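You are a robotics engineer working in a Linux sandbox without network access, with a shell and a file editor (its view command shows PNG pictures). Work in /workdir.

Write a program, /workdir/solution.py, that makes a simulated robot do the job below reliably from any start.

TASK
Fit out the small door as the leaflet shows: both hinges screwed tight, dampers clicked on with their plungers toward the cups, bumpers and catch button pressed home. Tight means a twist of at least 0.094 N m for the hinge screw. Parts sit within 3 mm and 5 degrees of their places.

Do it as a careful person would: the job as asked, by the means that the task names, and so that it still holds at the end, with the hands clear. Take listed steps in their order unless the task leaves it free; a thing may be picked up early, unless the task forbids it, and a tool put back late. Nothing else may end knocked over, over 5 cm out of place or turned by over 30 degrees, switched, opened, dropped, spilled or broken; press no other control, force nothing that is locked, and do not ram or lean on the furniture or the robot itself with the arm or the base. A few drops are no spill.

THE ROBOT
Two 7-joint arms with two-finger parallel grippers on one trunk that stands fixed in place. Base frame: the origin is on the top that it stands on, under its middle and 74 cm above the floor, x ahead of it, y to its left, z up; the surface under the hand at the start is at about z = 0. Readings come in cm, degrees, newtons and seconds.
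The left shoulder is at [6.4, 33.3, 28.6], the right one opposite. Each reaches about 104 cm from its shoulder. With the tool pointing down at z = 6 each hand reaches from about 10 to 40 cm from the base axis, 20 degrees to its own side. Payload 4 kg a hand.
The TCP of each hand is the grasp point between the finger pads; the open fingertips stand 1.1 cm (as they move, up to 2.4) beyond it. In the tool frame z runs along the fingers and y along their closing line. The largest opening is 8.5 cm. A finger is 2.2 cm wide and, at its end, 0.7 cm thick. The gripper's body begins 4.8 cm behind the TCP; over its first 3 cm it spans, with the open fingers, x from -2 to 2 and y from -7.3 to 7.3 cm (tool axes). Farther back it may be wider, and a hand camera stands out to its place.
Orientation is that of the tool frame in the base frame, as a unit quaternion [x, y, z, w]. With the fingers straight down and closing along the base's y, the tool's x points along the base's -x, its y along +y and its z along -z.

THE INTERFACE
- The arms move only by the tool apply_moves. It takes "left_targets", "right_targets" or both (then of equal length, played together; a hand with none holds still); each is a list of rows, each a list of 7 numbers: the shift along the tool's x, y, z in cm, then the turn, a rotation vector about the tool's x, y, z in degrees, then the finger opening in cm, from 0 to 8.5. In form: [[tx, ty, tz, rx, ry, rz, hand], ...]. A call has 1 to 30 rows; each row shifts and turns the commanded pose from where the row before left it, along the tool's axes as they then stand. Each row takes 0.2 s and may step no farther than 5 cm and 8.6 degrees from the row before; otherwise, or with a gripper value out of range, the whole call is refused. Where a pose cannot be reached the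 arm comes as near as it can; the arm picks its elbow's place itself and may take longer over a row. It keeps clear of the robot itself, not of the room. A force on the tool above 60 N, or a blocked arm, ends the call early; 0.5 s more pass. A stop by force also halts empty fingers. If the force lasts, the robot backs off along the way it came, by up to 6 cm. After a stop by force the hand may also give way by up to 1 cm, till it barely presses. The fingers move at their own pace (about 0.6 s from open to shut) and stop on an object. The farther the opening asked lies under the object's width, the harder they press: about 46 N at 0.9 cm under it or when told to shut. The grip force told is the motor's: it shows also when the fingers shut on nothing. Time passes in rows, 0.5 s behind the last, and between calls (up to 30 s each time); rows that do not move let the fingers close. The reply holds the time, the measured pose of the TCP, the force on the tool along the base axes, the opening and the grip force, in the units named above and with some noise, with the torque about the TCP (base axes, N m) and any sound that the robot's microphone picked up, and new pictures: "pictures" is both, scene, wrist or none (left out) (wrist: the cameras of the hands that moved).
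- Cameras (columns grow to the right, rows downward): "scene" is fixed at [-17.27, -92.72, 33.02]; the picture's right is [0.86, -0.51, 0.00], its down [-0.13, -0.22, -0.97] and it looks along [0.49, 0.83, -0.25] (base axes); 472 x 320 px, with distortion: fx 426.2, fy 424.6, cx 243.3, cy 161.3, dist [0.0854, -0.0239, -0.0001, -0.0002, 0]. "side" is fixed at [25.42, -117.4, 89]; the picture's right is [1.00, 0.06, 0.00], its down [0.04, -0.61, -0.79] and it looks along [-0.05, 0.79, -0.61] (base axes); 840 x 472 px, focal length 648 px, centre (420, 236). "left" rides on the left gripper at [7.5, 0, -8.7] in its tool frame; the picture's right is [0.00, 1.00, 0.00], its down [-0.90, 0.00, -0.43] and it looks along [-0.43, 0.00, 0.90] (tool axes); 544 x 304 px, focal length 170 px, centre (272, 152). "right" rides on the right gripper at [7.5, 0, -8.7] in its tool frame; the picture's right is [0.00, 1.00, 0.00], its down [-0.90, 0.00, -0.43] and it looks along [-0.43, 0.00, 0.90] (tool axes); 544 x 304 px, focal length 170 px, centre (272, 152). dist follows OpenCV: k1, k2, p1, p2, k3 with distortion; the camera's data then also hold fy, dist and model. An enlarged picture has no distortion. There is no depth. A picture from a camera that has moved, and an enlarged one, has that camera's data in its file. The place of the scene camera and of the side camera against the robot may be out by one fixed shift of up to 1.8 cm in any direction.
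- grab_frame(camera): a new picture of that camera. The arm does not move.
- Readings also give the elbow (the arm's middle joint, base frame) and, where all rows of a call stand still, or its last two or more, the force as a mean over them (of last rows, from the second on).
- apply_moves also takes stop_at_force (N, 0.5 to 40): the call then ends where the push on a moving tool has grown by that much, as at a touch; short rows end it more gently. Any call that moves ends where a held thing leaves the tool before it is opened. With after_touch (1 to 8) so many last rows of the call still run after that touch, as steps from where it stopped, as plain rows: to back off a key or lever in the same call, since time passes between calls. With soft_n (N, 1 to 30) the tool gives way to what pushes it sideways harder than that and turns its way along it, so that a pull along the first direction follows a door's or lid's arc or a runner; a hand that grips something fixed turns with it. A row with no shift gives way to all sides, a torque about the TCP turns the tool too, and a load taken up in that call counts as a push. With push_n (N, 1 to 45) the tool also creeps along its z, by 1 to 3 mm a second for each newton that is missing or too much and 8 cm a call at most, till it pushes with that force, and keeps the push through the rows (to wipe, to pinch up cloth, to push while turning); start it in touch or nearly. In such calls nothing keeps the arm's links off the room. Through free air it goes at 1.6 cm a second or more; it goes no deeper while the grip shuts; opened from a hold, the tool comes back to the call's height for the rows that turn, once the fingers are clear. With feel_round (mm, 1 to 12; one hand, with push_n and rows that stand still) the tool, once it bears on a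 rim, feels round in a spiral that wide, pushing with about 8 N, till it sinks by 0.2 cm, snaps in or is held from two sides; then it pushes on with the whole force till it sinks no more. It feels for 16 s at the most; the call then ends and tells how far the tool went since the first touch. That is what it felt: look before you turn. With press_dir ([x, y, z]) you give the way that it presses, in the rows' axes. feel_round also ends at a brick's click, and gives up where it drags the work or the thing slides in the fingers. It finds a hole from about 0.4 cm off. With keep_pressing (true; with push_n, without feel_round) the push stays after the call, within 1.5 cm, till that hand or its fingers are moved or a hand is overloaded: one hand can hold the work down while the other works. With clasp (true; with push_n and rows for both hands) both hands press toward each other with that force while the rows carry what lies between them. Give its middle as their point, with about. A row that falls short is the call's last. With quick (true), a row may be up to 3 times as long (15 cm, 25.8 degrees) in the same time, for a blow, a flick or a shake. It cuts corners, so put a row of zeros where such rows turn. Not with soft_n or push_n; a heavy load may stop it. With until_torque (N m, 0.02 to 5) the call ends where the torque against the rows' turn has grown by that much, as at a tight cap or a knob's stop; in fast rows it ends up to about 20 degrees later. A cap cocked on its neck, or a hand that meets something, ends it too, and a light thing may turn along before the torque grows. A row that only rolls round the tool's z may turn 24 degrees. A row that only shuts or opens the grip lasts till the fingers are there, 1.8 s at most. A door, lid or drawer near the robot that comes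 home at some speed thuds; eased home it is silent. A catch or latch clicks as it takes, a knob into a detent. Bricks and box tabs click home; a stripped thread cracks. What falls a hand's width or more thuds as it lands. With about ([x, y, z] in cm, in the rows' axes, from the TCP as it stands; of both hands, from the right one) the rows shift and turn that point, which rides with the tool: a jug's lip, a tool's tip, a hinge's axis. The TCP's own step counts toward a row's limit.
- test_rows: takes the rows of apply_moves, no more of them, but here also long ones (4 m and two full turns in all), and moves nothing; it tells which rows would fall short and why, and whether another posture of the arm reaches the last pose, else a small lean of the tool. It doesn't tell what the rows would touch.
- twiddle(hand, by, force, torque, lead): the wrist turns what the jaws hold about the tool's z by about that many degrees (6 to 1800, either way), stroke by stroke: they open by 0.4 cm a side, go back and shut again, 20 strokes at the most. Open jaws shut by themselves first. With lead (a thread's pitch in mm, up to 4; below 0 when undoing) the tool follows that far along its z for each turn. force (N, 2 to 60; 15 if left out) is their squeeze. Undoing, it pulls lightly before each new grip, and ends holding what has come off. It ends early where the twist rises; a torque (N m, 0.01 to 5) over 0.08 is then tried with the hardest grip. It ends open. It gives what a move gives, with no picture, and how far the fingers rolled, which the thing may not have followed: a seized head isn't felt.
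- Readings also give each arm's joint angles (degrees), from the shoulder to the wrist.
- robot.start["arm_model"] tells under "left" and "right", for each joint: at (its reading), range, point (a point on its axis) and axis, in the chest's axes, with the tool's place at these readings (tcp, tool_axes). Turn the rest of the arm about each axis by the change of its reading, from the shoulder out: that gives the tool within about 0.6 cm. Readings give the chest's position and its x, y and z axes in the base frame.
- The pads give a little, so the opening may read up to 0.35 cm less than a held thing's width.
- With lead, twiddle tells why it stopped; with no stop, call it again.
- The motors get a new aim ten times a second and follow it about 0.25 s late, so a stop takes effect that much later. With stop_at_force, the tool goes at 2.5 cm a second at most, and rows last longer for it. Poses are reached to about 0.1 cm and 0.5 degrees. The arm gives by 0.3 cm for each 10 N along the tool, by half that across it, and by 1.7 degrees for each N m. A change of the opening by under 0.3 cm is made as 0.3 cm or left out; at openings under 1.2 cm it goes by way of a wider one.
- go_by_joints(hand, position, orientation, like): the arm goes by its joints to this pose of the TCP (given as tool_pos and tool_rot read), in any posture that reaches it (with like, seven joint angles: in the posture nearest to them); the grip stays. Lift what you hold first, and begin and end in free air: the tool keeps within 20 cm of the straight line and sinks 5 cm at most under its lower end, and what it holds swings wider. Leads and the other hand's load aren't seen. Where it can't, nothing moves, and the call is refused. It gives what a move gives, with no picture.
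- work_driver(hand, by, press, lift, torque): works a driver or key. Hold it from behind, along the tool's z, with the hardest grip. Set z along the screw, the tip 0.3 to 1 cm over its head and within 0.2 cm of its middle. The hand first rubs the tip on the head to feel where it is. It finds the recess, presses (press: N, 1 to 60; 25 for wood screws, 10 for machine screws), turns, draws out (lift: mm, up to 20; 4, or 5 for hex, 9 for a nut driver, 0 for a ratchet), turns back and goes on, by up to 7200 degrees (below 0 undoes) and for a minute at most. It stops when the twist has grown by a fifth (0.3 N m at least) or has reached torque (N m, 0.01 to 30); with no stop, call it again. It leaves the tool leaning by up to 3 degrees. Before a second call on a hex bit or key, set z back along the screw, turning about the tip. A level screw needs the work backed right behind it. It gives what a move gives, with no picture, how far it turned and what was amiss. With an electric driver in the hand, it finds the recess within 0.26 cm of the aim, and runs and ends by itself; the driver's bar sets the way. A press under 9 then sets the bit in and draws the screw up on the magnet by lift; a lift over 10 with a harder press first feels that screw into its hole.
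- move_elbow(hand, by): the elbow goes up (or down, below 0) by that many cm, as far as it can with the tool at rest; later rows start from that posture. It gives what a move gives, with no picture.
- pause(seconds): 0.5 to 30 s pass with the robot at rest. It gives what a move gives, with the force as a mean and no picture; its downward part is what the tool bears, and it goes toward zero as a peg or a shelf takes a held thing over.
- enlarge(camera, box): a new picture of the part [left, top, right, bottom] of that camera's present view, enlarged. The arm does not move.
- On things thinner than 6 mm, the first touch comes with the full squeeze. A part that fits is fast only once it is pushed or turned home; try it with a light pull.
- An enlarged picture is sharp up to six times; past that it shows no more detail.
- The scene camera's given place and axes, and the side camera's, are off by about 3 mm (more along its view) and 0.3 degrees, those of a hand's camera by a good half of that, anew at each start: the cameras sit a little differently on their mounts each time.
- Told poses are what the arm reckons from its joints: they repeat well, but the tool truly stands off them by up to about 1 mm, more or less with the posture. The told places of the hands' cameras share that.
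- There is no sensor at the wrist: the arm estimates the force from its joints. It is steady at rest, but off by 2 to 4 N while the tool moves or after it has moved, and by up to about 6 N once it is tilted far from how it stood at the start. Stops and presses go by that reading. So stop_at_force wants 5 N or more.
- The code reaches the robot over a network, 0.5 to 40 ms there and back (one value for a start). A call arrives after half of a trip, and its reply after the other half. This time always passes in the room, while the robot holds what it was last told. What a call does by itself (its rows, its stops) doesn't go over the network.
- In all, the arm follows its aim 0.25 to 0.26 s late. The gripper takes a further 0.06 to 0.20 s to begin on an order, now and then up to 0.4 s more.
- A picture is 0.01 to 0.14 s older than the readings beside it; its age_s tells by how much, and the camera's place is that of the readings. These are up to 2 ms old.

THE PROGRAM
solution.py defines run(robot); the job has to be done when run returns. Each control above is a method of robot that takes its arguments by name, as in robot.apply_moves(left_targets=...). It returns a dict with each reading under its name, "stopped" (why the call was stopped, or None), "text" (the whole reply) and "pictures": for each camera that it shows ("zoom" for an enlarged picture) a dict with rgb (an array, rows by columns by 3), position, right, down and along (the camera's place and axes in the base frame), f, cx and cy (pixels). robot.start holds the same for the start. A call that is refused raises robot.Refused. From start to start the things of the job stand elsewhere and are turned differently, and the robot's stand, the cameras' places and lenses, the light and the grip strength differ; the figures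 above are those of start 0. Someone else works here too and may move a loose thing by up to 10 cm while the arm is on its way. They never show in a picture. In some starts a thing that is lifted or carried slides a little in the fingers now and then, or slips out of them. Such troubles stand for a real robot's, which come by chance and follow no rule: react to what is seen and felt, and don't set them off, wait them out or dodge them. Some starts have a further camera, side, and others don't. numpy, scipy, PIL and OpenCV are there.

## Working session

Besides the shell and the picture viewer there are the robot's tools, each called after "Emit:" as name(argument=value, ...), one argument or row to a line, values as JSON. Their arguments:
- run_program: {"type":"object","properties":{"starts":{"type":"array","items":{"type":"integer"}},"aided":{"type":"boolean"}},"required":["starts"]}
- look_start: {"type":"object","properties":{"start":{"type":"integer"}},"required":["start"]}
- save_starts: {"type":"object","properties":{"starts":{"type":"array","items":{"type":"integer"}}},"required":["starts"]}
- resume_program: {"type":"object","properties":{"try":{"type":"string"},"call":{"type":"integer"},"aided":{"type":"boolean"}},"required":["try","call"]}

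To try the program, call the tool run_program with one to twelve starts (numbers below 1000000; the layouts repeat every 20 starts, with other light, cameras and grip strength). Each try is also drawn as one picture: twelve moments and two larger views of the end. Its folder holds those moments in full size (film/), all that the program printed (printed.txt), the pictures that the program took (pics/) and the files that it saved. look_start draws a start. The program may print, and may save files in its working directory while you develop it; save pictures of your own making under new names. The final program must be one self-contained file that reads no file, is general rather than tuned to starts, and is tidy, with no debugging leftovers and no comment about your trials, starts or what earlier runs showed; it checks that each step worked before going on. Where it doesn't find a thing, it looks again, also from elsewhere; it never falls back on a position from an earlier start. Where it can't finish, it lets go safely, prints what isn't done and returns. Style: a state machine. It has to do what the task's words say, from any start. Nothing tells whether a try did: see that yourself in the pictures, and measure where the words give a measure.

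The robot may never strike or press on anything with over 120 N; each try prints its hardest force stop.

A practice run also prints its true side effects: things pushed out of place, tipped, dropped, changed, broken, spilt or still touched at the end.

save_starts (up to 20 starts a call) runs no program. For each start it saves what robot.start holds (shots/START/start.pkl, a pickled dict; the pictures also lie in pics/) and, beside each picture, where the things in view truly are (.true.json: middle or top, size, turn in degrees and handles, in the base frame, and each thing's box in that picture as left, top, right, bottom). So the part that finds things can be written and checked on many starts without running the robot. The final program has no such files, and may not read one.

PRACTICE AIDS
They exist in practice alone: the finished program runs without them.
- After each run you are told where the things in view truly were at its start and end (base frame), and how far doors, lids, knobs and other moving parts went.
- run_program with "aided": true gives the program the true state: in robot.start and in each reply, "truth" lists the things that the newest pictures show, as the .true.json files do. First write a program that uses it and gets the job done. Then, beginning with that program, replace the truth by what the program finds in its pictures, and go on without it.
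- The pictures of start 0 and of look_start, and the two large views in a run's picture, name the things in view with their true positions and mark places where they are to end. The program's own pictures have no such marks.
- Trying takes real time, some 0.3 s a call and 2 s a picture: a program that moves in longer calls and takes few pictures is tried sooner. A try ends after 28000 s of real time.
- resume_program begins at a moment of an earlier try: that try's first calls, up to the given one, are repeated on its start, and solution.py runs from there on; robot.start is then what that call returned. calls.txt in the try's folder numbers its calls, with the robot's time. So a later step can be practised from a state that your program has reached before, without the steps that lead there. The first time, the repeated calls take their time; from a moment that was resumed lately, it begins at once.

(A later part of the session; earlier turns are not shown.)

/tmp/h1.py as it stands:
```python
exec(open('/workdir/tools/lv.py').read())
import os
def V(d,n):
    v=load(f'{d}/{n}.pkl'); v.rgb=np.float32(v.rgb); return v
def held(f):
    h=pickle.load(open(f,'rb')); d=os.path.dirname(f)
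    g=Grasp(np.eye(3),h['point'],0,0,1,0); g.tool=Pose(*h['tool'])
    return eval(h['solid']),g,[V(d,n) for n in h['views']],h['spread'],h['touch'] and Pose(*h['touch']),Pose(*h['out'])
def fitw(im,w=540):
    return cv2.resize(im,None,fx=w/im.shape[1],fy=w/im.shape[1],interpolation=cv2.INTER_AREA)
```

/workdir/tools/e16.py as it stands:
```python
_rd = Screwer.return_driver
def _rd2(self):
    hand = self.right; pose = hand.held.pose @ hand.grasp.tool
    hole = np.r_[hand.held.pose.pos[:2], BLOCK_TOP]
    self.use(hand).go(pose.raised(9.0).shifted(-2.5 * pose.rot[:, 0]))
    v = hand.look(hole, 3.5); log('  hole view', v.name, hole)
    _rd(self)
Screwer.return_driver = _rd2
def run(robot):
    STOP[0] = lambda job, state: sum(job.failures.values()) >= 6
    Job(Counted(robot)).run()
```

```bash
cd /workdir; cat src/j_survey.py src/j_track.py src/k_handle.py
```

```text
# ----------------------------------------------------------------------------- surveying the table

class Bench:
    """The two hands and the room, and the ways of finding things in it."""

    def __init__(self, robot):
        self.robot = robot
        self.left, self.right = self.hands = Hand(robot, "left"), Hand(robot, "right")
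        self.left.other, self.right.other = self.right, self.left
        self.room = self.left.room = self.right.room = Room([hand.kin.shoulder for hand in self.hands])
        self.things = self.room.things

    def use(self, hand):
        """Gets the other hand out of this one's way."""
        hand.other.park()
        return hand

    def nearest_hand(self, point):
        return self.left if point[1] > -5.0 else self.right

    def overviews(self, near, density, hand=None):
        """Yields wide views from above, those nearest to a place first, each with its middle."""
        places = [np.array([x, y, 0.0]) for x in (26.0, 35.0) for y in (-48.0, -28.0, -8.0, 8.0, 28.0, 48.0)]
        for place in sorted(places, key=lambda place: np.linalg.norm(place[:2] - near[:2])):
            viewer = self.use(hand or self.nearest_hand(place))
            if viewer.travel(Pose(place + (1.0, 0.0, 32.0), aim(180.0))):
                yield viewer.look(place + corners(span(20.0), span(22.0), (0.0,)), 0.0, density), place

    def scan(self, what, near, density, finder):
        """Looks from one place after another until the finder finds something."""
        for view, place in self.overviews(np.array(near), density):
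            found = finder(view, place)
            if found is not None:
                return found
        raise Failed(f"{what} not found")

    def place_door(self, door):
        """Takes note of where the door is, and of what is fitted to it."""
        if "door" in self.things:
            change = door @ self.things["door"].pose.inverse()
            for body in self.room.named("door", "fitted"):
                body.pose = change @ body.pose
        else:
            self.things["door"] = Body(DOOR, door)

    def find_door(self):
        def finder(view, place):
            door = match_door(find_holes(view, DOOR_TOP, place, 32.0))
            return door and (door, view)

        middle, found = np.array([34.0, -2.0, 0.0]), None
        if self.use(self.left).travel(Pose(middle + (-2.0, 0.0, 36.0), aim(-90.0, -8.0))):
            found = finder(self.left.look(middle + corners(span(29.0), span(26.0), (0.0,)), 0.0, 10.0), middle)
        door, view = found or self.scan("the door", middle, 13.0, finder)
        self.place_door(door)
        return view

    def calibrate(self, hand):
        """Finds the mount and the colour cast of a hand's camera from the door."""
        door, views = self.things["door"].pose, []
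        outward = heading(door.pos - self.use(hand).kin.shoulder)
        for yaw, pitch in ((60.0, 0.0), (140.0, -25.0), (220.0, 20.0), (300.0, -10.0)):
            stations = [Eye.station(door.pos, distance, aim(outward + yaw, share * pitch), 16.0)
                        for share, distance in ((1.0, 38.0), (0.6, 38.0), (1.0, 42.0), (0.3, 42.0), (0.0, 44.0))]
            if any(hand.kin.reaches([s])[0] and hand.spare([s])[0] > 1.0 and hand.travel(s) for s in stations):
                views.append(hand.look(door.at(DOOR_HOLES), 1.0, 13.0))
        hand.eye.mount, door, miss = calibrate(views, door)
        if miss > 0.06:
            raise Failed(f"the {hand.name} camera's views of the door disagree")
        hand.eye.white = views[0].white + whiteness(views[0], door)
        self.place_door(Pose(np.r_[door.pos[:2], DOOR_TOP], door.rot))

    def find_drivers(self):
        def finder(view, place):
            driver = find_driver(view, DRIVER, DRIVER_TOP, green, place, 28.0)
            other = find_driver(view, HAND_DRIVER, HAND_DRIVER_TOP, orange, place, 28.0)
            return driver and other and (driver, other, view)

        driver, other, view = self.scan("the screwdrivers", (35.0, -28.0), 8.0, finder)
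        block = find_block([view], driver, other)
        self.things["driver"] = Driver(Pose(driver.pos, block.rot))
        self.things["hand driver"] = Body(HAND_DRIVER_ZONE, Pose(other.pos, block.rot))
        self.things["block"] = Body(BLOCK, block)

    def find_board(self, name, solid, near):
        self.things.pop(name, None)
        known = list(self.things.values())
        pose = self.scan(f"the {name}", near, 15.0, lambda view, place: find_board(view, solid, place, 28.0, known))
        self.things[name] = Body(solid, pose)

    def survey(self):
        """Finds the things that stand on the table, and calibrates both cameras."""
        for hand in self.hands:
            hand.line(Pose(np.r_[hand.goal.pos[:2], max(31.0, hand.goal.pos[2])], hand.goal.rot))
        self.things["unknown"] = Body(UNKNOWN, Pose(np.zeros(3)))
        view = self.find_door()
        self.left.eye.white = view.white + whiteness(view, self.things["door"].pose)
        door = [self.things["door"]]
        leaflet = find_leaflet(view.balanced(self.left.eye.white), (50.0, 0.0), 40.0, door)
        leaflet = leaflet or self.scan("the leaflet", (35.0, 0.0), 8.0, lambda v, place: find_leaflet(v, place, 45.0, door))
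        self.things["leaflet"] = Body(LEAFLET_ZONE, leaflet)
        self.find_drivers()
        del self.things["unknown"]
        self.calibrate(self.right)
        self.calibrate(self.left)
        self.find_board("hinge board", HINGE_BOARD, (35.0, 28.0))
        self.find_drivers()
        self.find_board("screw board", SCREW_BOARD, (26.0, -28.0))


# ----------------------------------------------------------------------------- keeping track of loose things

class Finder(Bench):
    """Finds the loose things, and finds them again when they are not where they were."""

    def closer(self, point, distance, margin, lean, unlike=None):
        """A close view of a point by whichever hand can get one."""
        hand = self.nearest_hand(point)
        return (hand.look_at(point, distance, margin, lean, unlike)
                or hand.other.look_at(point, distance, margin, lean, unlike))

    def spot_large(self, view, middle):
        """Takes note of the hinges and dampers in a view."""
        room = self.room
        for _, (pose, _) in find_hinges(view, middle, 22.0, room.fittings + room.loose + room.named("door")):
            close = self.closer(pose.at((3.0, 0.0, 0.0)), 24.0, 5.5, 30.0, view)
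            pose, score = fit_hinge([close, view], pose, room.fittings) if close else (pose, 0.0)
            if score > Hinge.likeness:
                room.loose.append(Hinge(pose, ground_at(pose.at((1.0, 0.0, 0.0)), room.grounds)))
        for _, (pose, score) in find_dampers(view, middle, 22.0, room.fittings + room.loose + room.named("door")):
            if score > Damper.likeness:
                room.loose.append(Damper(pose, BOARD_TOP))

    def spot_small(self, view, middle, checked):
        """Takes a close look at whatever in a view may be a small part and was not yet checked."""
        room, scale = self.room, view.scale(middle)
        evidence = unlike_ground(view, scale, room.grounds, room.fittings + room.loose)
        for point in sorted(blobs(view, evidence, scale, room.grounds), key=lambda point: point[1]):
            if np.linalg.norm(point - middle) < 20.0 and all(np.linalg.norm(point - other) > 1.2 for other in checked):
                checked.append(point)
                self.inspect(point)

    def inspect(self, point):
        """Takes note of the small part that rests near a point, if there is one."""
        first = self.closer(point + 0.4 * UP, 21.0, 2.6, 10.0)
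        second = first and self.closer(point + 0.4 * UP, 21.0, 2.6, 45.0, first)
        part = first and identify([view for view in (first, second) if view], point, self.room)
        if part:
            self.room.loose[:] = [thing for thing in self.room.loose if np.linalg.norm(thing.pose.pos - part.pose.pos) > 0.7]
            self.room.loose.append(part)
        return part

    def known(self, name):
        return [thing for thing in self.room.loose if thing.name == name]

    def sweep(self, name, places):
        """Looks at one place after another until one more loose thing of some name is known."""
        count, checked = len(self.known(name)), []
        for place in places:
            view = self.nearest_hand(place).look_at(place, 35.0, 17.0, density=16.0)
            if view and name in ("hinge", "damper"):
                self.spot_large(view, place)
            elif view:
                self.spot_small(view, place, checked)
            if len(self.known(name)) > count:
                return True
        return False

    def seek(self, name, near):
        """Looks round a place for a loose thing of some name; tells whether it found one."""
        return self.sweep(name, [np.array([near[0] + x, near[1] + y, 0.0]) for x, y in ((-7, 0), (7, 0), (0, -12), (0, 12))])

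    def find(self, name, near):
        """Looks for a loose thing of some name, first round a place and then all over the table."""
        places = [np.array([x, y, 0.0]) for x in (16.0, 30.0, 44.0) for y in (-54.0, -36.0, -18.0, 0.0, 18.0, 36.0)]
        places.sort(key=lambda place: np.linalg.norm(place[:2] - near[:2]))
        if not (self.seek(name, near) or self.sweep(name, places)):
            raise Failed(f"no {name} found")

    def find_door_again(self, hand):
        door = self.things["door"].pose
        known = [body for body in self.room.fittings if body not in self.room.named("fitted")]
        for lean in (0.0, 20.0):
            view = hand.look_at(door.pos, 42.0, 26.0, lean, density=10.0)
            pose = view and fit_door(view, door, known)
            if pose:
                return self.place_door(pose)
        raise Failed("the door is not to be found")


# ----------------------------------------------------------------------------- handling things

class Handler(Finder):
    """Picks things up, passes them from hand to hand and puts them down."""

    def seatings(self, hand, grasp, seats, ground):
        """The tool poses (each with a cost) that bring a thing in a grasp to one of some seats, best first."""
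        poses = [seat @ grasp.tool for seat in seats]
        spares = hand.access(poses, grasp.opening, ground)
        options = [(2.0 * max(0.0, 0.8 - spare) + hand.view_cost(hover(pose), seat.pos[None] + 0.3 * UP)
                    + 0.02 * hand.effort(hand.goal, pose), pose)
                   for seat, pose, spare in zip(seats, poses, spares) if spare > 0.1]
        return sorted(options, key=lambda option: option[0])

    def rated(self, thing, grasps):
        """The grasps that a hand can take (cost, hand, grasp), best first."""
        grasps = [grasp for grasp in grasps if thing.pose.at(grasp.tips)[:, 2].min() > thing.ground + 0.02]
        options, marks = [], thing.pose.at(0.8 * thing.solid.middles)
        for hand, opening in product(self.hands, {grasp.opening for grasp in grasps}):
            some = [grasp for grasp in grasps if grasp.opening == opening]
            poses = [thing.pose @ grasp.tool for grasp in some]
            for grasp, pose, spare in zip(some, poses, hand.access(poses, opening, thing.ground, [thing])):
                if spare > TOUCHING:
                    cost = 5.0 * grasp.use + grasp.cost + 12.0 * max(0.0, 0.3 - spare) + 0.5 * max(0.0, 1.5 - spare)
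                    cost += 0.03 * np.linalg.norm(lean_and_yaw(pose.rot)[0]) + 0.02 * np.linalg.norm(pose.pos - hand.kin.shoulder)
                    cost += hand.view_cost(hover(pose), marks) + 0.2 * max(0.0, -hand.side * pose.pos[1] - 22.0)
                    cost += sum(4.0 * (hand is who and np.linalg.norm(to_vector(rot.T @ pose.rot)) < 25.0)
                                for who, rot in thing.tried)
                    options.append((cost, hand, grasp))
        return sorted(options, key=lambda option: option[0])

    def ways_to_take(self, thing, seats):
        """Yields the ways (cost, hand, grasp) that bring a thing nearer to one of some seats, best first."""
        def useful(hand, grasp):
            if grasp.use == PASS:
                hand, grasp = hand.other, thing.offered((1.0, 0.0))
            return self.seatings(hand, grasp, seats, DOOR_TOP)

        def sift(options):
            return (way for way in sorted(options, key=lambda way: way[0]) if way[2].use == MOVE or useful(*way[1:]))

        options = self.rated(thing, thing.grasps())
        yield from sift(way for way in options if way[0] < 16.0)
        yield from sift([way for way in options if way[0] >= 16.0] + self.rated(thing, thing.awkward_grasps()))
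        yield from ((cost + 20.0, hand, grasp.serving(MOVE)) for cost, hand, grasp in options)

    def pick(self, hand, thing, grasp):
        """Takes a thing up."""
        thing.tried.append((hand, (thing.pose @ grasp.tool).rot))
        self.use(hand).grip(grasp.opening)
        hand.go(hover(thing.pose @ grasp.tool).raised(thing.standoff))
        if thing.refit(hand.look(thing.pose.at(thing.solid.corners), 0.9), self.room) < thing.likeness:
            raise Lost(thing, thing.pose.pos, "is not where it was")
        self.come_down(hand, thing, grasp)
        width = hand.grip(0.0)
        if not max(0.2, grasp.width - 0.7) < width < grasp.width + 0.6:
            hand.grip(grasp.opening)
            raise Lost(thing, thing.pose.pos, "did not come between the fingers")
        if isinstance(thing, Part) and abs(width - grasp.width) > 0.2:
            grasp.use, grasp.width = MOVE, width
        grasp.tool = thing.pose.inverse() @ hand.pose.shifted(hand.goal.rot[:, 1] * hand.pose.local(thing.pose.at(grasp.point))[1])
        hand.held, hand.grasp = thing, grasp
        self.room.forget(thing)
        hand.line(hand.goal.raised(thing.lift), 0.3 * thing.lift, stop_at_force=25.0)
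        hand.check_load()

    def come_down(self, hand, thing, grasp):
        """Brings the open fingers round a thing. Next to a wall they come down
        a little away from it, and where they must nearly touch the ground they feel for it."""
        pose = thing.pose @ grasp.tool
        shifts = [np.zeros(3)] + [0.45 * unit(np.cross(UP, side * pose.rot[:, 1])) for side in (-1, 1)]
        shifts += [side * 0.15 * unit(pose.rot[:, 1] * (1, 1, 0)) for side in (-1, 1)]
        spares = hand.access([pose.shifted(shift) for shift in shifts], grasp.opening, thing.ground, [thing])
        aside = pose.shifted(shifts[np.argmax(spares) if 0.0 < np.max(spares) - 0.1 > spares[0] < 0.4 else 0])
        low = thing.pose.at(grasp.tips)[:, 2].min() - thing.ground < 0.15
        if thing.standoff:
            hand.move(hover(aside), 1.0)
        hand.move(aside.raised(1.0))
        hand.move(aside.raised(0.5), 0.25)
        short = hand.feel(aside, 0.3 if low else 0.0, firm=0.26)
        if short is not None and short > 0.3:
            raise Failed(f"the fingers can't get down to the {thing.name}")
        hand.line(Pose(np.r_[pose.pos[:2], hand.goal.pos[2] + 0.04 * low], pose.rot), 0.12, stop_at_force=7.0)

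    def let_go(self, hand):
        """Opens the fingers and takes the hand up."""
        lift = hand.held.lift
        hand.grip(hand.grasp.opening)
        hand.held = hand.grasp = None
        hand.move(hand.goal.raised(lift))

    def set_down(self, hand, seats):
        """Puts the load down on the door's free middle, turned so that it can be taken better."""
        thing, door = hand.held, self.things["door"].pose
        height = thing.pose.pos[2] - thing.pose.at(thing.whole.corners)[:, 2].min()
        spots = [door.at((x, y, height)) for x, y in product((-7.0, 0.0, 7.0), (-1.0, 4.0))]
        spots = [spot for spot in spots if all(np.linalg.norm(spot - other.pose.pos) > 5.0 for other in self.room.loose)]
        rests = [Pose(spot, rot_z(yaw) @ thing.pose.rot) for spot in spots for yaw in range(0, 360, 30)]
        options = self.seatings(hand, hand.grasp, rests, DOOR_TOP)
        options.sort(key=lambda option: option[0] + 0.1 * np.linalg.norm(option[1].pos[:2] - (33.0, 0.0)))

        def laid(pose):
            twin = copy(thing)
            twin.pose, twin.ground, twin.tried = pose @ hand.grasp.tool.inverse(), DOOR_TOP, []
            return twin

        def helps(pose):
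            return next(self.ways_to_take(laid(pose), seats), (99.0,))[0] < 10.0

        poses = [pose for _, pose in options[:24]]
        for pose in chain(filter(helps, poses), poses):
            if hand.travel(pose.raised(1.5)):
                hand.check_load()
                hand.move(pose.raised(0.6), 0.3)
                hand.feel(pose, 0.8)
                thing = laid(pose)
                self.let_go(hand)
                self.room.loose.append(thing)
                return thing
        raise Stuck(f"there is no room to put the {thing.name} down")

    def meetings(self, giver):
        """Yields the ways to pass a part over, best first: the giver's pose, the taker's
        pose for a first look and for taking it, and the taker's grasp."""
        taker, offers = giver.other, [giver.held.offered(side * giver.grasp.tool.rot[:, 1]) for side in (-1, 1)]
        rots = [rot_z(yaw) @ rot_y(tilt) @ rot_z(roll) for yaw in range(0, 360, 30)
                for tilt in (35.0, 50.0, 65.0, 90.0) for roll in range(0, 360, 30)]
        rots = [rot for rot in rots if (rot @ giver.grasp.tool.rot)[2, 2] < 0.1 and rot[1, 2] * taker.side > -0.1]
        options = []
        for x, y, z in product((26.0, 33.0), (-8.0, 4.0), (11.0, 20.0)):
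            parts = [Pose((x, y, z), rot) for rot in rots]
            gives = [part @ giver.grasp.tool for part in parts]
            for offer in offers:
                takes = [part @ offer.tool for part in parts]
                costs = giver.strain(gives) + taker.strain(takes) + taker.strain([take.backed(4.0) for take in takes])
                options += [(cost + 0.1 * z + 0.03 * giver.effort(giver.goal, give), give, take, offer)
                            for cost, give, take in zip(costs, gives, takes) if cost < 50.0]
        for _, give, take, offer in sorted(options, key=lambda option: option[0])[:300]:
            boxes = giver.outline([give], giver.gap, giver.load)[0]
            aside = take.backed(3.0).shifted(4.5 * take.rot[:, 1] * np.sign(take.rot[:, 1] @ give.rot[:, 2] + 1e-6))
            if (giver.spare([give, give.backed(4.0)], alone=True).min() > 1.5
                    and taker.spare([take, take.backed(4.0), aside], offer.opening, alone=True).min() > 1.5
                    and gaps(taker.outline([take.backed(3.0)], offer.opening, None)[0], boxes, 3.0).min() > 1.5):
                yield give, aside, take, offer

    def pass_over(self, giver):
        """Passes a part that is held by its stem to the other hand, which takes its head."""
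        taker, part = giver.other, giver.held
        for give, aside, take, offer in islice(self.meetings(giver), 12):
            self.use(giver)
            taker.grip(offer.opening)
            if giver.travel(give) and taker.travel(aside):
                break
        else:
            raise Stuck("the hands find no place to meet")
        guess = giver.pose @ giver.load.pose
        views = [taker.look(guess.pos, 2.0)]
        taker.move(take.backed(3.0), 1.5)
        views.append(taker.look(guess.pos, 2.0))
        giver.reply = taker.reply
        giver.check_load()
        seen, score = fit_offered(part.peg, guess, views, Body(fingers(round(giver.gap, 1)), giver.pose))
        if score < FAINT:
            raise Failed(f"the {part.name} is not where the {giver.name} hand should hold it")
        take = seen @ offer.tool
        taker.move(take.backed(0.9))
        taker.feel(take, 0.0, take.rot[:, 2])
        if abs(taker.grip(0.0) - offer.width) > 0.2:
            taker.grip(offer.opening)
            taker.move(taker.goal.backed(3.0))
            raise Failed(f"the {taker.name} hand missed the {part.name}'s head")
        giver.grip(giver.grasp.opening + 0.3)
        taker.held, taker.grasp, giver.held, giver.grasp = part, offer, None, None
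        giver.move(giver.goal.backed(4.0), 1.0)
        giver.park()
        return taker
```

```bash
cd /workdir; cat src/l_fit.py src/l_screw.py src/m_job.py
```

```text
# ----------------------------------------------------------------------------- fitting things to the door

class Place:
    """Where a thing goes: a seat on the door or on a fitted hinge, and the marks there that the camera aims by."""

    def __init__(self, name, number, base, seat, marks, peg=None):
        self.name, self.label, self.base, self.seat, self.peg = name, f"{name} {number}", base, seat, peg
        self.marks = np.atleast_2d(marks)


def leaflet_places():
    """The places in the leaflet's order. A small part's seat is where its tip is level with the door's face."""
    hinges = [Place("hinge", k + 1, "door", Pose(HINGE_SEATS[k] + FLANGE * UP, rot_z(-90.0)), SCREW_HOLES[2 * k:2 * k + 2])
              for k in range(2)]
    screws = [Place("screw", 2 * k + j + 1, f"fitted hinge {k + 1}", Pose(hole + (SCREW.tip - FLANGE) * UP), hole, SCREW)
              for k in range(2) for j, hole in enumerate(FLANGE_HOLES)]
    dampers = [Place("damper", k + 1, f"fitted hinge {k + 1}", Pose((4.9, 0.0, 2.87), rot_z(180.0)),
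                     np.vstack([FLANGE_HOLES, (7.2, 0.0, ARM_TOP)])) for k in range(2)]
    bumpers = [Place("bumper", k + 1, "door", Pose(hole + BUMPER.tip * UP), hole, BUMPER) for k, hole in enumerate(BUMPER_HOLES)]
    button = Place(BUTTON.name, 1, "door", Pose(BUTTON_HOLE + BUTTON.tip * UP), BUTTON_HOLE, BUTTON)
    return hinges + screws + dampers + bumpers + [button]


PRESSES = (15.0, 25.0, 35.0, 45.0)

# Where else to try when a thing does not go in where it was aimed.
PROBES = [np.zeros(3)] + [reach * level(way + 150.0 * reach) for reach in (0.12, 0.22) for way in range(0, 360, 60)]


class Fitter(Handler):
    """Fits what a hand holds to its place."""

    def seats(self, place):
        seat = self.things[place.base].pose @ place.seat
        return [seat.nudged(turned=(0.0, 0.0, yaw)) for yaw in range(0, 360, 20 if place.peg else 360)]

    def bring(self, hand, place, grasp, height):
        """Takes the hand to above a place. Gives the function that tells the tool's pose at the seat."""
        base = self.things[place.base]
        for _, pose in self.seatings(self.use(hand), grasp, self.seats(place), DOOR_TOP)[:8]:
            if hand.travel(pose.raised(height)):
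                hand.check_load()
                seat = base.pose.inverse() @ pose @ grasp.tool.inverse()
                return lambda: base.pose @ seat @ grasp.tool
        raise Stuck(f"the {hand.name} hand can't get to the place of {place.label}")

    def locate(self, place, view):
        """Corrects where the door is by a close view of a place on it; tells whether the view shows that place."""
        base, door = self.things[place.base], self.things["door"].pose
        if base.solid is HINGE:
            pose, score = fit_seated_hinge(view, base.pose, [body for body in self.room.fittings if body is not base])
            if score > CLEAR:
                self.place_door(door.shifted(pose.pos - base.pose.pos))
                base.pose = pose
            return score > CLEAR
        marks = door.at(place.marks)
        holes = find_holes(view, DOOR_TOP, marks.mean(0), 4.5)
        ours, theirs = pair_up(marks, holes, 1.0)
        if len(ours) == len(marks):
            change = fit_flat(marks, holes[theirs])
            turned = abs(change.yaw) > 0.8
            self.place_door(change @ door if turned else door.shifted(holes[theirs].mean(0) - marks.mean(0)))
        return len(ours) == len(marks)

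    def sight(self, hand, place, seated, heights):
        """Looks at a place past the load, and finds the door anew if the place is not there."""
        for attempt in range(3):
            marks = self.things[place.base].pose.at(place.marks)
            around = np.vstack([ring(*mark, 0.8, 8)[0] for mark in marks])
            hand.peek(seated(), around, np.array(heights) + 1.5 * attempt)
            base = self.things[place.base]
            shown = [around, hand.goal.at(hand.load.pose.at(hand.held.whole.middles))]
            shown += [base.pose.at(FLANGE_HOLES)] * (base.solid is HINGE)
            view = hand.look(np.vstack(shown), 1.1, 40.0)
            hand.check_load()
            if self.locate(place, view):
                return view
            if attempt == 1:
                self.find_door_again(hand)
        raise Failed(f"the place of {place.label} is not to be seen")

    def gauge(self, hand, views, spread, touch=None):
        """Corrects how the load sits in the hand, and tells by how many degrees that turned it."""
        tool, score = fit_held(hand.held.whole, hand.grasp, views, spread, touch)
        if score < (FAINT if isinstance(hand.held, Part) else CLEAR):
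            raise Failed(f"the {hand.held.name} does not sit in the hand as it should")
        turned = np.linalg.norm(to_vector(tool.rot.T @ hand.grasp.tool.rot))
        hand.grasp.tool = tool
        return turned

    def sink(self, hand, pose, above, beyond, enough, firm=0.26):
        """Lowers the load from above a pose until it stops less than enough short of it, trying round about."""
        for probe in PROBES:
            hand.move(pose.shifted(probe).raised(above))
            short = hand.feel(pose.shifted(probe), beyond, firm=firm)
            hand.check_load()
            if short is None or short < enough:
                return
            hand.move(Pose(np.r_[hand.goal.pos[:2], max(pose.pos[2] + above, hand.goal.pos[2] + 0.2)], pose.rot))
        raise Failed(f"the {hand.held.name} does not go in")

    def note(self, place, solid, height=0.0):
        """Takes note of a thing at its place."""
        body = self.things[f"fitted {place.label}"] = Body(solid, self.seats(place)[0].raised(height))
        return body

    def fit_hinge(self, hand, place):
        seated = self.bring(hand, place, hand.grasp, 4.0)
        views = [hand.look(hand.goal.at(hand.load.pose.at(HINGE.corners)), 0.5, 35.0)]
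        views.append(self.sight(hand, place, seated, (2.5, 4.0, 6.0)))
        self.gauge(hand, views, (0.7, 0.1, 0.4, 1.0, 8.0, 1.0))
        hand.go(seated().raised(2.6))
        self.sink(hand, seated(), 1.6, 0.3, 0.25, 0.45)
        self.let_go(hand)
        hinge = self.note(place, HINGE)
        view = hand.look(hinge.pose.at(HINGE.corners), 0.5, 35.0)
        pose, score = fit_seated_hinge(view, hinge.pose, [])
        if score < CLEAR or np.linalg.norm(pose.pos - hinge.pose.pos) > 0.4 or abs(wrap(pose.yaw - hinge.pose.yaw)) > 3.0:
            del self.things[f"fitted {place.label}"]
            raise Lost(Hinge(pose, DOOR_TOP), pose.pos, "does not sit in its cup")
        hinge.pose = pose

    def fit_damper(self, hand, place):
        seated = self.bring(hand, place, hand.grasp, 3.0)
        views = [hand.look(hand.goal.at(hand.load.pose.at(DAMPER.corners)), 0.5)]
        views.append(self.sight(hand, place, seated, (1.5, 3.0, 5.0)))
        self.gauge(hand, views, (0.6, 0.1, 0.3, 1.0, 8.0, 1.0))
        hand.go(seated().raised(2.0))
        self.sink(hand, seated(), 1.1, 0.0, 0.5, 0.5)
        if not hand.press(PRESSES):
            raise Failed("the damper does not click on")
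        self.note(place, DAMPER)
        self.let_go(hand)

    def fit_peg(self, hand, place):
        """Sets a small part in its hole. A tap on the door's face beside it tells where its tip is."""
        part, door = hand.held, self.things["door"]
        seated = self.bring(hand, place, hand.grasp, 2.0)
        views = [self.sight(hand, place, seated, (1.3, 2.2, 3.5))]
        inward = -np.sign(door.pose.local(seated().pos)[1]) * door.pose.rot[:, 1]
        for _ in range(3):
            tap = seated().shifted(1.9 * inward)
            hand.go(tap.raised(1.4))
            hand.move(tap.raised(0.7), 0.35)
            if hand.feel(tap, 0.8) is None:
                raise Failed(f"the {part.name} does not stand out of the fingers")
            touch = hand.touch
            views.append(hand.look(hand.goal.at(hand.load.pose.pos), 2.0))
            hand.move(hand.goal.raised(0.9))
            if self.gauge(hand, views[-2:], (0.5, 0.08, 0.01, 3.0, 14.0, 0.1), touch) < 4.0:
                break
        if part.peg is SCREW:
            self.sink(hand, seated(), 0.75, 0.2, 0.15)
        else:
            self.sink(hand, seated().raised(-0.6), 1.05, 0.0, 0.3)
        self.let_go(hand)
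        body = self.note(place, part.peg.solid, 0.0 if part.peg is SCREW else -0.75)
        view = hand.look(body.pose.pos, 2.2)
        if fit_standing(part.peg, body.pose, view)[1] < FAINT:
            del self.things[f"fitted {place.label}"]
            raise Lost(part, body.pose.pos, "does not stand in its hole")

    def press_home(self, hand, place):
        """Presses a bumper or button home with the shut fingertips."""
        peg = place.peg
        hand.grip(0.0)
        body = self.things.pop(f"fitted {place.label}")
        try:
            seated = self.bring(hand, place, Grasp(aim(0.0), (0.0, 0.0, peg.top - 0.9), 0.0, 0.0, 0.0, 0.0), 2.0)
        finally:
            self.things[f"fitted {place.label}"] = body
        hand.move(seated().raised(1.0))
        if hand.feel(seated(), 0.3) is None:
            raise Failed(f"{place.label} is not in its hole")
        snapped = hand.press(PRESSES)
        proud = hand.pose.pos[2] - seated().pos[2]
        hand.move(hand.goal.raised(2.5))
        if not snapped and proud > 0.1:
            raise Failed(f"{place.label} does not go home")


# ----------------------------------------------------------------------------- driving the screws

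RECESS = 0.35             # how deep the bit sits in a screw's head
THREAD = 1.05             # how far a screw goes in from where it stands


class Screwer(Fitter):
    """Works the electric screwdriver, with the right hand."""

    def __init__(self, robot):
        super().__init__(robot)
        self.begun = set()

    def take_driver(self):
        if "driver" not in self.things:
            self.find_drivers()
        driver = self.things["driver"]
        grasps = [grasp for _, hand, grasp in self.rated(driver, driver.grasps()) if hand is self.right]
        if not grasps:
            raise Lost(driver, driver.pose.pos, "can't be grasped where it seems to be")
        self.pick(self.right, driver, grasps[0])

    def gauge_driver(self):
        """Corrects how the screwdriver sits in the hand by where its tip is seen."""
        hand, hold = self.right, self.right.load.pose
        pivot, guess = hold.at(hand.grasp.point), hold.at((0.0, 0.0, -DRIVER_LENGTH))
        tip = find_bit(hand.look(hand.goal.at(guess - (0.8, 0.0, 0.0)), 2.6), guess)
        if tip is None:
            raise Failed("the screwdriver's tip is not to be seen")
        rot = from_vector(swing(guess - pivot, tip - pivot))
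        hand.grasp.tool = Pose(pivot + rot @ (hold.pos - pivot), rot @ hold.rot).inverse()

    def drive(self, place):
        """Drives a screw that stands in its hole until the twist rises with its head down on the flange."""
        hand, screw = self.right, self.things[f"fitted {place.label}"]
        over = copy(place)
        over.seat = place.seat.raised(SCREW.top + DRIVER_LENGTH)
        seated = self.bring(hand, over, hand.grasp, 2.5)
        hand.go(seated().raised(1.0).shifted(5.5 * self.things["door"].pose.rot[:, 1]))
        self.gauge_driver()
        view = self.sight(hand, over, seated, (1.5, 3.0))
        seat = self.seats(place)[0]
        depths = (0.0, 0.35, 0.7, THREAD) if place in self.begun else (0.0,)
        heads = [fit_standing(SCREW, seat.raised(-depth), view) for depth in depths]
        head, score = max(heads, key=lambda head: head[1] - np.linalg.norm((head[0].pos - seat.pos)[:2]))
        if score < FAINT:
            raise Failed(f"{place.label} is not to be seen in its hole")
        pose = seated().shifted(head.pos - seat.pos)
        hand.go(pose.raised(1.6))
        hand.feel(pose.raised(0.6), 0.0, step=0.2)
        self.begun.add(place)
        reply = hand.take(self.robot.work_driver(hand=hand.name, by=3600, press=15, lift=4, torque=0.3))
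        sunk = seated().pos[2] - hand.pose.pos[2] - RECESS
        hand.play([hand.goal @ Pose(np.zeros(3), rot_z(-1.0 * k)) for k in (1, 2, 3)])
        hand.line(hand.goal.backed(1.2), 0.3)
        hand.line(hand.goal.raised(2.0), 1.0)
        if "twist has grown" not in str(reply["stopped"]) or sunk < THREAD - 0.3:
            raise Failed(f"{place.label} is not tight")
        screw.pose = seat.raised(-THREAD)

    def return_driver(self):
        hand = self.right
        stand = hand.held.pose
        pose = stand @ hand.grasp.tool
        self.use(hand).go(pose.raised(9.0))
        self.sink(hand, pose.raised(5.5), 1.6, 0.0, 0.3)
        hand.line(pose.raised(0.5), 0.6, stop_at_force=12.0)
        hand.feel(pose, 0.5)
        self.let_go(hand)
        self.things["driver"] = Driver(stand)


# ----------------------------------------------------------------------------- the state machine

class State(Enum):
    SURVEY = auto()
    RETREAT = auto()
    CHOOSE = auto()
    FIND = auto()
    SEEK = auto()
    PICK = auto()
    SET_DOWN = auto()
    PASS_OVER = auto()
    FIT = auto()
    PRESS = auto()
    TAKE_DRIVER = auto()
    DRIVE = auto()
    RETURN_DRIVER = auto()
    FINISH = auto()
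    END = auto()


class Job(Screwer):
    """Each state does one step, checks it, and tells the next state; a step that fails leads to recover."""

    PATIENCE = 10           # failures for one place

    def __init__(self, robot):
        super().__init__(robot)
        places = leaflet_places()
        self.steps = [(State.FIT, place) for place in places[:6]] + [(State.DRIVE, place) for place in places[2:6]]
        self.steps += [(State.FIT, place) for place in places[6:8]]
        self.steps += [(kind, place) for place in places[8:] for kind in (State.FIT, State.PRESS)]
        self.fast = set()
        self.place = None
        self.failures, self.missing = Counter(), []

    @property
    def holder(self):
        return next((hand for hand in self.hands if hand.held), None)

    def open_steps(self):
        return [(kind, place) for kind, place in self.steps
                if not (f"fitted {place.label}" in self.things if kind is State.FIT else place.label in self.fast)]

    def on_survey(self):
        self.survey()
        return State.CHOOSE

    def on_retreat(self):
        for hand in sorted(self.hands, key=lambda hand: -hand.goal.pos[2]):
            hand.park()
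        return State.CHOOSE

    def on_choose(self):
        kind, self.place = (self.open_steps() or [(State.FINISH, None)])[0]
        held = self.holder and self.holder.held
        if isinstance(held, Driver):
            return State.DRIVE if kind is State.DRIVE else State.RETURN_DRIVER
        if held:
            return {FIT: State.FIT, PASS: State.PASS_OVER, MOVE: State.SET_DOWN}[self.holder.grasp.use]
        if self.missing:
            return State.SEEK
        if kind is not State.FIT:
            return State.TAKE_DRIVER if kind is State.DRIVE else kind
        return State.PICK if self.known(self.place.name) else State.FIND

    def on_find(self):
        board = self.things["screw board" if self.place.peg else "hinge board"]
        self.find(self.place.name, board.pose.pos)
        return State.CHOOSE

    def on_seek(self):
        self.seek(*self.missing.pop())
        return State.CHOOSE

    def on_pick(self):
        seats = self.seats(self.place)
        ways = [(*way, thing) for thing in self.known(self.place.name) for way in islice(self.ways_to_take(thing, seats), 1)]
        if not ways:
            thing = self.known(self.place.name)[0]
            raise Lost(thing, thing.pose.pos, "can't be grasped where it seems to be")
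        _, hand, grasp, thing = min(ways, key=lambda way: way[0])
        self.pick(hand, thing, grasp)
        return State.CHOOSE

    def on_set_down(self):
        thing = self.set_down(self.holder, self.seats(self.place))
        if isinstance(thing, Part):
            self.room.forget(thing)
            if not self.inspect(np.r_[thing.pose.pos[:2], DOOR_TOP]):
                raise Lost(thing, thing.pose.pos, "did not stay where it was put down")
        return State.CHOOSE

    def on_pass_over(self):
        self.pass_over(self.holder)
        return State.CHOOSE

    def on_fit(self):
        {"hinge": self.fit_hinge, "damper": self.fit_damper}.get(self.place.name, self.fit_peg)(self.holder, self.place)
        return State.CHOOSE

    def on_press(self):
        self.press_home(min(self.hands, key=lambda hand: -hand.off(hand.home)[0]), self.place)
        self.fast.add(self.place.label)
        return State.CHOOSE

    def on_take_driver(self):
        self.take_driver()
        return State.CHOOSE

    def on_drive(self):
        self.drive(self.place)
        self.fast.add(self.place.label)
        return State.CHOOSE

    def on_return_driver(self):
        self.return_driver()
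        return State.CHOOSE

    def on_finish(self):
        for hand in self.hands:
            hand.park()
        return State.END

    def recover(self, state, trouble):
        """The state to go on from after a failure."""
        self.failures[self.place] += 1
        if state is State.FINISH:
            return State.END
        if self.failures[self.place] > self.PATIENCE:
            return State.FINISH
        for hand in self.hands:
            try:
                hand.check_load()
            except Lost as loss:
                trouble = loss
        if isinstance(trouble, Lost):
            self.room.forget(trouble.thing)
            if not isinstance(trouble.thing, Driver):
                self.missing.append((trouble.thing.name, trouble.near))
        elif self.holder and not isinstance(self.holder.held, Driver):
            self.holder.grasp.failures += 1
            if self.holder.grasp.failures > 1:
                self.holder.grasp.use = MOVE
        if state is State.SURVEY:
            return state
        return State.RETREAT if isinstance(trouble, Stuck) and state is not State.RETREAT else State.CHOOSE

    def step(self, state):
        try:
            return getattr(self, f"on_{state.name.lower()}")()
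        except (Failed, self.robot.Refused) as trouble:
            print(f"{state.name.lower().replace('_', ' ')}: {trouble}")
            return self.recover(state, trouble)

    def run(self, state=State.SURVEY):
        while state is not State.END:
            state = self.step(state)
        left = [place.label for _, place in self.open_steps()]
        print("Not done: " + ", ".join(dict.fromkeys(left)) if left else "The door is fitted out.")


def run(robot):
    Job(robot).run()
```

```bash
cd /workdir; cat tools/dbg.py; cat tools/off.py; cat tools/lg; cat tools/ed.py
```

```text
import pickle, time, io, os, traceback
np.set_printoptions(precision=2, suppress=True, linewidth=170)
_log = open('log.txt','w')
def log(*a):
    print(f'[{CLOCK[0]} {CLOCK[1]:.0f}s]', *a, file=_log, flush=True)
CLOCK = [0, 0.0]; TRUTH = []; LAST = [None]
class Counted:
    def __init__(s, robot): s._r, s.start, s.Refused = robot, robot.start, robot.Refused; LAST[0] = robot.start
    def __getattr__(s, name):
        def call(**k):
            try: r = getattr(s._r, name)(**k)
            except s._r.Refused as e:
                log('  REFUSED', name, str(e)[:160]); raise
            CLOCK[0] += 1; CLOCK[1] = r.get('t', CLOCK[1]) or CLOCK[1]
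            if 'left_tool_pos' in r: LAST[0] = r
            if r.get('truth'): TRUTH[:] = r['truth']
            if r.get('stopped'): log('   stopped', name, r['stopped'])
            for l in r['text'].split('\n'):
                if l.startswith('heard'): log('  ', l)
            return r
        return call
def save(name, pic):
    cv2.imwrite(name+'.png', pic['rgb'][..., ::-1])
def fixed_zoom(robot, cam, P, k, name):
    pic = robot.start['pictures'].get(cam) or robot.grab_frame(camera=cam)['pictures'][cam]
    H, W = pic['rgb'].shape[:2]
    d = np.asarray(P, float) - pic['position']; z = d @ pic['along']
    u, v = pic['cx'] + pic['f']*(d @ pic['right'])/z, pic['cy'] + pic['f']*(d @ pic['down'])/z
    w, h = W/k, H/k
    l = float(np.clip(u-w/2, 0, W-w)); t = float(np.clip(v-h/2, 0, H-h))
    save(name, robot.enlarge(camera=cam, box=[l, t, l+w, t+h])['pictures']['zoom'])
def keep(name, view):
    cv2.imwrite(name+'.png', np.clip(view.rgb[..., ::-1]+0.5,0,255).astype(np.uint8)); pickle.dump({k: v for k, v in view.__dict__.items() if k in ('f','centre','gap','white')} | dict(told=(view.told.pos, view.told.rot), camera=(view.camera.pos, view.camera.rot), tool=(view.tool.pos, view.tool.rot), load=view.load and (_names()[id(view.load.solid)], view.load.pose.pos, view.load.pose.rot)), open(name+'.pkl', 'wb'))
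def say(A, tag):
    r = A.reply; extra = [l for l in r['text'].split('\n') if not any(l.startswith(k) for k in ('t:', 'chest', 'left_', 'right_', 'left joints', 'right joints', 'truth'))]
    log(tag, A.pose.pos, 'F', A.force, 'gap', A.gap, [e[:110] for e in extra] or '')

# checkpoints: constants and classes are stored by name
_G = globals()
def _names():
    return {id(v): k for k, v in _G.items() if isinstance(v, (Solid, Peg, type)) and getattr(v, '__module__', '') == _G['__name__']} | {id(getattr(p, a)): f'{n}.{a}' for n, p in (('SCREW', SCREW), ('BUMPER', BUMPER), ('BUTTON', BUTTON)) for a in ('solid', 'cap')}
def checkpoint(B, name):
    names = _names()
    class P(pickle.Pickler):
        def persistent_id(s, o): return 'robot' if isinstance(o, Counted) else names.get(id(o))
        def reducer_override(s, o):
            if isinstance(o, State): return (getattr, (State, o.name))
            if type(o).__module__ == _G['__name__'] and not isinstance(o, type): return (object.__new__, (type(o),), o.__dict__)
            return NotImplemented
    for h in B.hands: h.reply = {k: v for k, v in h.reply.items() if k != 'pictures'}
    with open(f'ck_{name}.pkl', 'wb') as f: P(f).dump((B, list(CLOCK)))
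    with open('ck.txt', 'a') as f: print(name, CLOCK[1], *LAST[0]['left_tool_pos'], *LAST[0]['right_tool_pos'], file=f)
def restore(robot, path):
    class U(pickle.Unpickler):
        def persistent_load(s, k): return robot if k == 'robot' else eval(k, _G)
    B, CLOCK[:] = U(open(path, 'rb')).load()
    return B

_wr = Arm.would_reach
def _would(self, poses):
    some = [poses[round(k)] for k in np.linspace(0, len(poses) - 1, min(len(poses), 30))]
    t = self.robot.test_rows(**{f"{self.name}_targets": self.rows(some)})["text"]
    if 'short' in t: log('  SHORT', self.goal.pos, '->', poses[-1].pos, *lean_and_yaw(poses[-1].rot), self.joints, len(poses), t[:200])
    return 'short' not in t
Arm.would_reach = _would
_wt = Hand.way_to
def _way(self, goal, loose=False):
    t=time.process_time(); p=_wt(self, goal, loose); t=time.process_time()-t
    if p is None or t>1.5: log('  way', self.name, self.goal.pos, '->', goal.pos, lean_and_yaw(goal.rot)[0], round(lean_and_yaw(goal.rot)[1]), p and len(p), f'{t:.1f}s')
    return p
Hand.way_to = _way
_pl = Arm.play
def _play(self, poses, **o):
    g0 = self.goal
    ok = _pl(self, poses, **o)
    if not ok and not o: log('  HELD', self.name, g0.pos, '->', poses[-1].pos, 'at', self.pose.pos, np.array(self.off(poses[-1])), self.reply['stopped'], self.joints, self.force)
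    return ok
Arm.play = _play
_lk = Eye.look
def _look(self, *a, **k):
    v = _lk(self, *a, **k); v.name = f'v{CLOCK[0]:04d}'; keep(v.name, v); return v
Eye.look = _look

def _short(x):
    if isinstance(x, Pose): return f'{x.pos}y{x.yaw:.1f}t{np.linalg.norm(swing(UP, x.rot[:,2])):.1f}'
    if isinstance(x, (float, np.floating)): return f'{x:.2f}'
    if isinstance(x, (tuple, list)): return "" if len(x) > 4 and isinstance(x[0], Body) else "(" + " ".join(_short(y) for y in x) + ")"
    if isinstance(x, Part): return f'{x.name}{x.tilt:.0f}@{_short(x.pose)}'
    if isinstance(x, Loose): return f'{x.name}@{_short(x.pose)}'
    if isinstance(x, Hand): return x.name
    if isinstance(x, Place): return x.label
    if isinstance(x, View): return getattr(x, 'name', 'view')
    if isinstance(x, Grasp): return f"{'FPM'[x.use]}w{x.width:.1f}c{x.cost:.1f}"
    if isinstance(x, (np.ndarray, bool, np.bool_, int, str, type(None))): return str(x)
    return '.'
def trace(owner, name, args=True, pre=False):
    f = owner[name] if isinstance(owner, dict) else getattr(owner, name)
    def g(*a, **k):
        shown = _short(a[0 if isinstance(owner, dict) or owner is Arm or issubclass(owner, Loose) else 1:]) if args else ''
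        if pre: log(' >', name, shown)
        r = f(*a, **k)
        if not pre: log(' =', name, shown, '->', _short(r))
        return r
    if isinstance(owner, dict): owner[name] = g
    else: setattr(owner, name, g)
def true_near(p, reach=4.0):
    t = [t for t in TRUTH if 'size' in t and np.linalg.norm(np.array(t['centre']) - p) < reach and 'door' not in t['name']]
    return '; '.join(f"{x['name'][:9]} {x['centre']} {x['yaw']} {x['tilt']}" for x in t)
for _c in (Hinge, Damper, Part, Driver): trace(_c, 'refit')
for _n in ('fit_seated_hinge', 'fit_offered', 'fit_standing', 'fit_door', 'identify'): trace(_G, _n)
trace(_G, 'find_hinges', False); trace(_G, 'find_dampers', False); trace(_G, 'fit_hinge')
trace(Arm, 'press')
_fh = fit_held
def fit_held(solid, grasp, views, spread, touch=None):
    tool, score = _fh(solid, grasp, views, spread, touch)
    a, b = grasp.tool.inverse(), tool.inverse()
    log(' = held', _short(views), 'shift', b.at(grasp.point) - a.at(grasp.point), 'turn', to_vector(b.rot @ a.rot.T), f'score {score:.2f}')
    pickle.dump(dict(solid=_names()[id(solid)], tool=(grasp.tool.pos, grasp.tool.rot), point=grasp.point, views=[v.name for v in views], spread=spread, touch=touch and (touch.pos, touch.rot), out=(tool.pos, tool.rot)), open(f'held{CLOCK[0]:04d}.pkl', 'wb'))
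    return tool, score
_pk = Handler.pick
def _pick(self, hand, thing, grasp):
    p = thing.pose @ grasp.tool
    log(' > pick', _short((hand, thing, grasp)), 'lean', lean_and_yaw(p.rot)[0].round(), 'yaw', round(lean_and_yaw(p.rot)[1]), 'spare', hand.access([p], grasp.opening, thing.ground, [thing]))
    _pk(self, hand, thing, grasp); log('   lifted gap', hand.gap)
Handler.pick = _pick
_fl = Arm.feel; STEPS = []
def _feel(self, pose, beyond, *a, **k):
    STEPS.clear(); r = _fl(self, pose, beyond, *a, **k)
    log('   feel', self.name, pose.pos, '->', _short(r), '| ' + ' '.join(STEPS[-5:]))
    return r
Arm.feel = _feel
_pl2 = Arm.play
def _play2(self, poses, **o):
    ok = _pl2(self, poses, **o); e = (self.pose.pos - poses[-1].pos) * 100
    STEPS.append(f'({e[0]:.0f},{e[1]:.0f},{e[2]:.0f};{self.force[2]:.0f})')
    if o.get('push_n'): log('   push', o['push_n'], self.pose.pos, self.force)
    return ok
Arm.play = _play2
_gr = Arm.grip
def _grip(self, opening):
    g = _gr(self, opening)
    if opening == 0: log('   grip', self.name, g, self.force)
    return g
Arm.grip = _grip
_st = Job.step
STOP = [lambda job, state: False]
def _step(self, state):
    if state is State.CHOOSE: checkpoint(self, f'{CLOCK[0]:04d}')
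    else: log('STATE', state.name, self.place and self.place.label, f'cpu {time.process_time():.0f}')
    if STOP[0](self, state): return State.END
    return _st(self, state)
Job.step = _step
_rc = Job.recover
def _recover(self, state, trouble):
    log('TROUBLE', trouble); return _rc(self, state, trouble)
Job.recover = _recover
def resumed(robot, path):
    robot = Counted(robot); now = robot.start; job = restore(robot, path)
    for h in job.hands: h.reply = now if f'{h.name}_tool_pos' in now else h.reply
    return job
trace(_G, 'find_bit')
_tk = Arm.take
def _take(self, reply):
    r = _tk(self, reply)
    if 'turned' in reply['text'] or 'twist' in reply['text'] or 'recess' in reply['text']: say(self, '   driver')
    return r
Arm.take = _take
# offline: all sources + checkpoints + saved views
import glob, os, sys
os.makedirs('/tmp/offwork',exist_ok=True); os.chdir('/tmp/offwork')
exec(open('/tmp/h1.py').read().replace("exec(open('/workdir/tools/lv.py').read())", open('/workdir/tools/lv.py').read().replace('[a-h]_*.py','[a-z]_*.py')))
exec(open('/workdir/tools/dbg.py').read())
def log(*a):
    if VERBOSE[0]: print(*a)
VERBOSE=[False]
def R(run): return run if run.startswith('/') else glob.glob('/workdir/runs/'+run)[0]
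def ck(run, call):
    fs=sorted(glob.glob(R(run)+'/ck_*.pkl')); f=[f for f in fs if int(f[-8:-4])<=call][-1]
    return restore(None, f)
def W(run, n):
    v=V(R(run), f'v{n:04d}'); v.name=f'v{n:04d}'; return v
fit_held=_fh
#!/bin/sh
# lg RUN FROM TO : log lines between two call numbers
awk -v a=${2:-0} -v b=${3:-99999} '{n=substr($1,2)+0; if (n>=a && n<=b) print}' /workdir/runs/$1/log.txt | grep -v " way \|REFUSED\|find_hinges\|find_dampers" | sed 's/ (\. \. [^()]*)//; s/  */ /g; s/ cpu [0-9]*//' | cut -c1-${W:-170}
def sub(f,a,b,n=1):
    f='/workdir/src/'+f; s=open(f).read(); assert s.count(a)>=1,(f,a); assert n!=1 or s.count(a)==1,('ambiguous',f,a); open(f,'w').write(s.replace(a,b))
def cut(f,a,b,new):
    f='/workdir/src/'+f; s=open(f).read(); i=s.index(a); j=s.index(b,i+1) if b else len(s); open(f,'w').write(s[:i]+new+s[j:])
```

```bash
cd /workdir; tools/mk tools/e16.py
```

```text
(no output)
```

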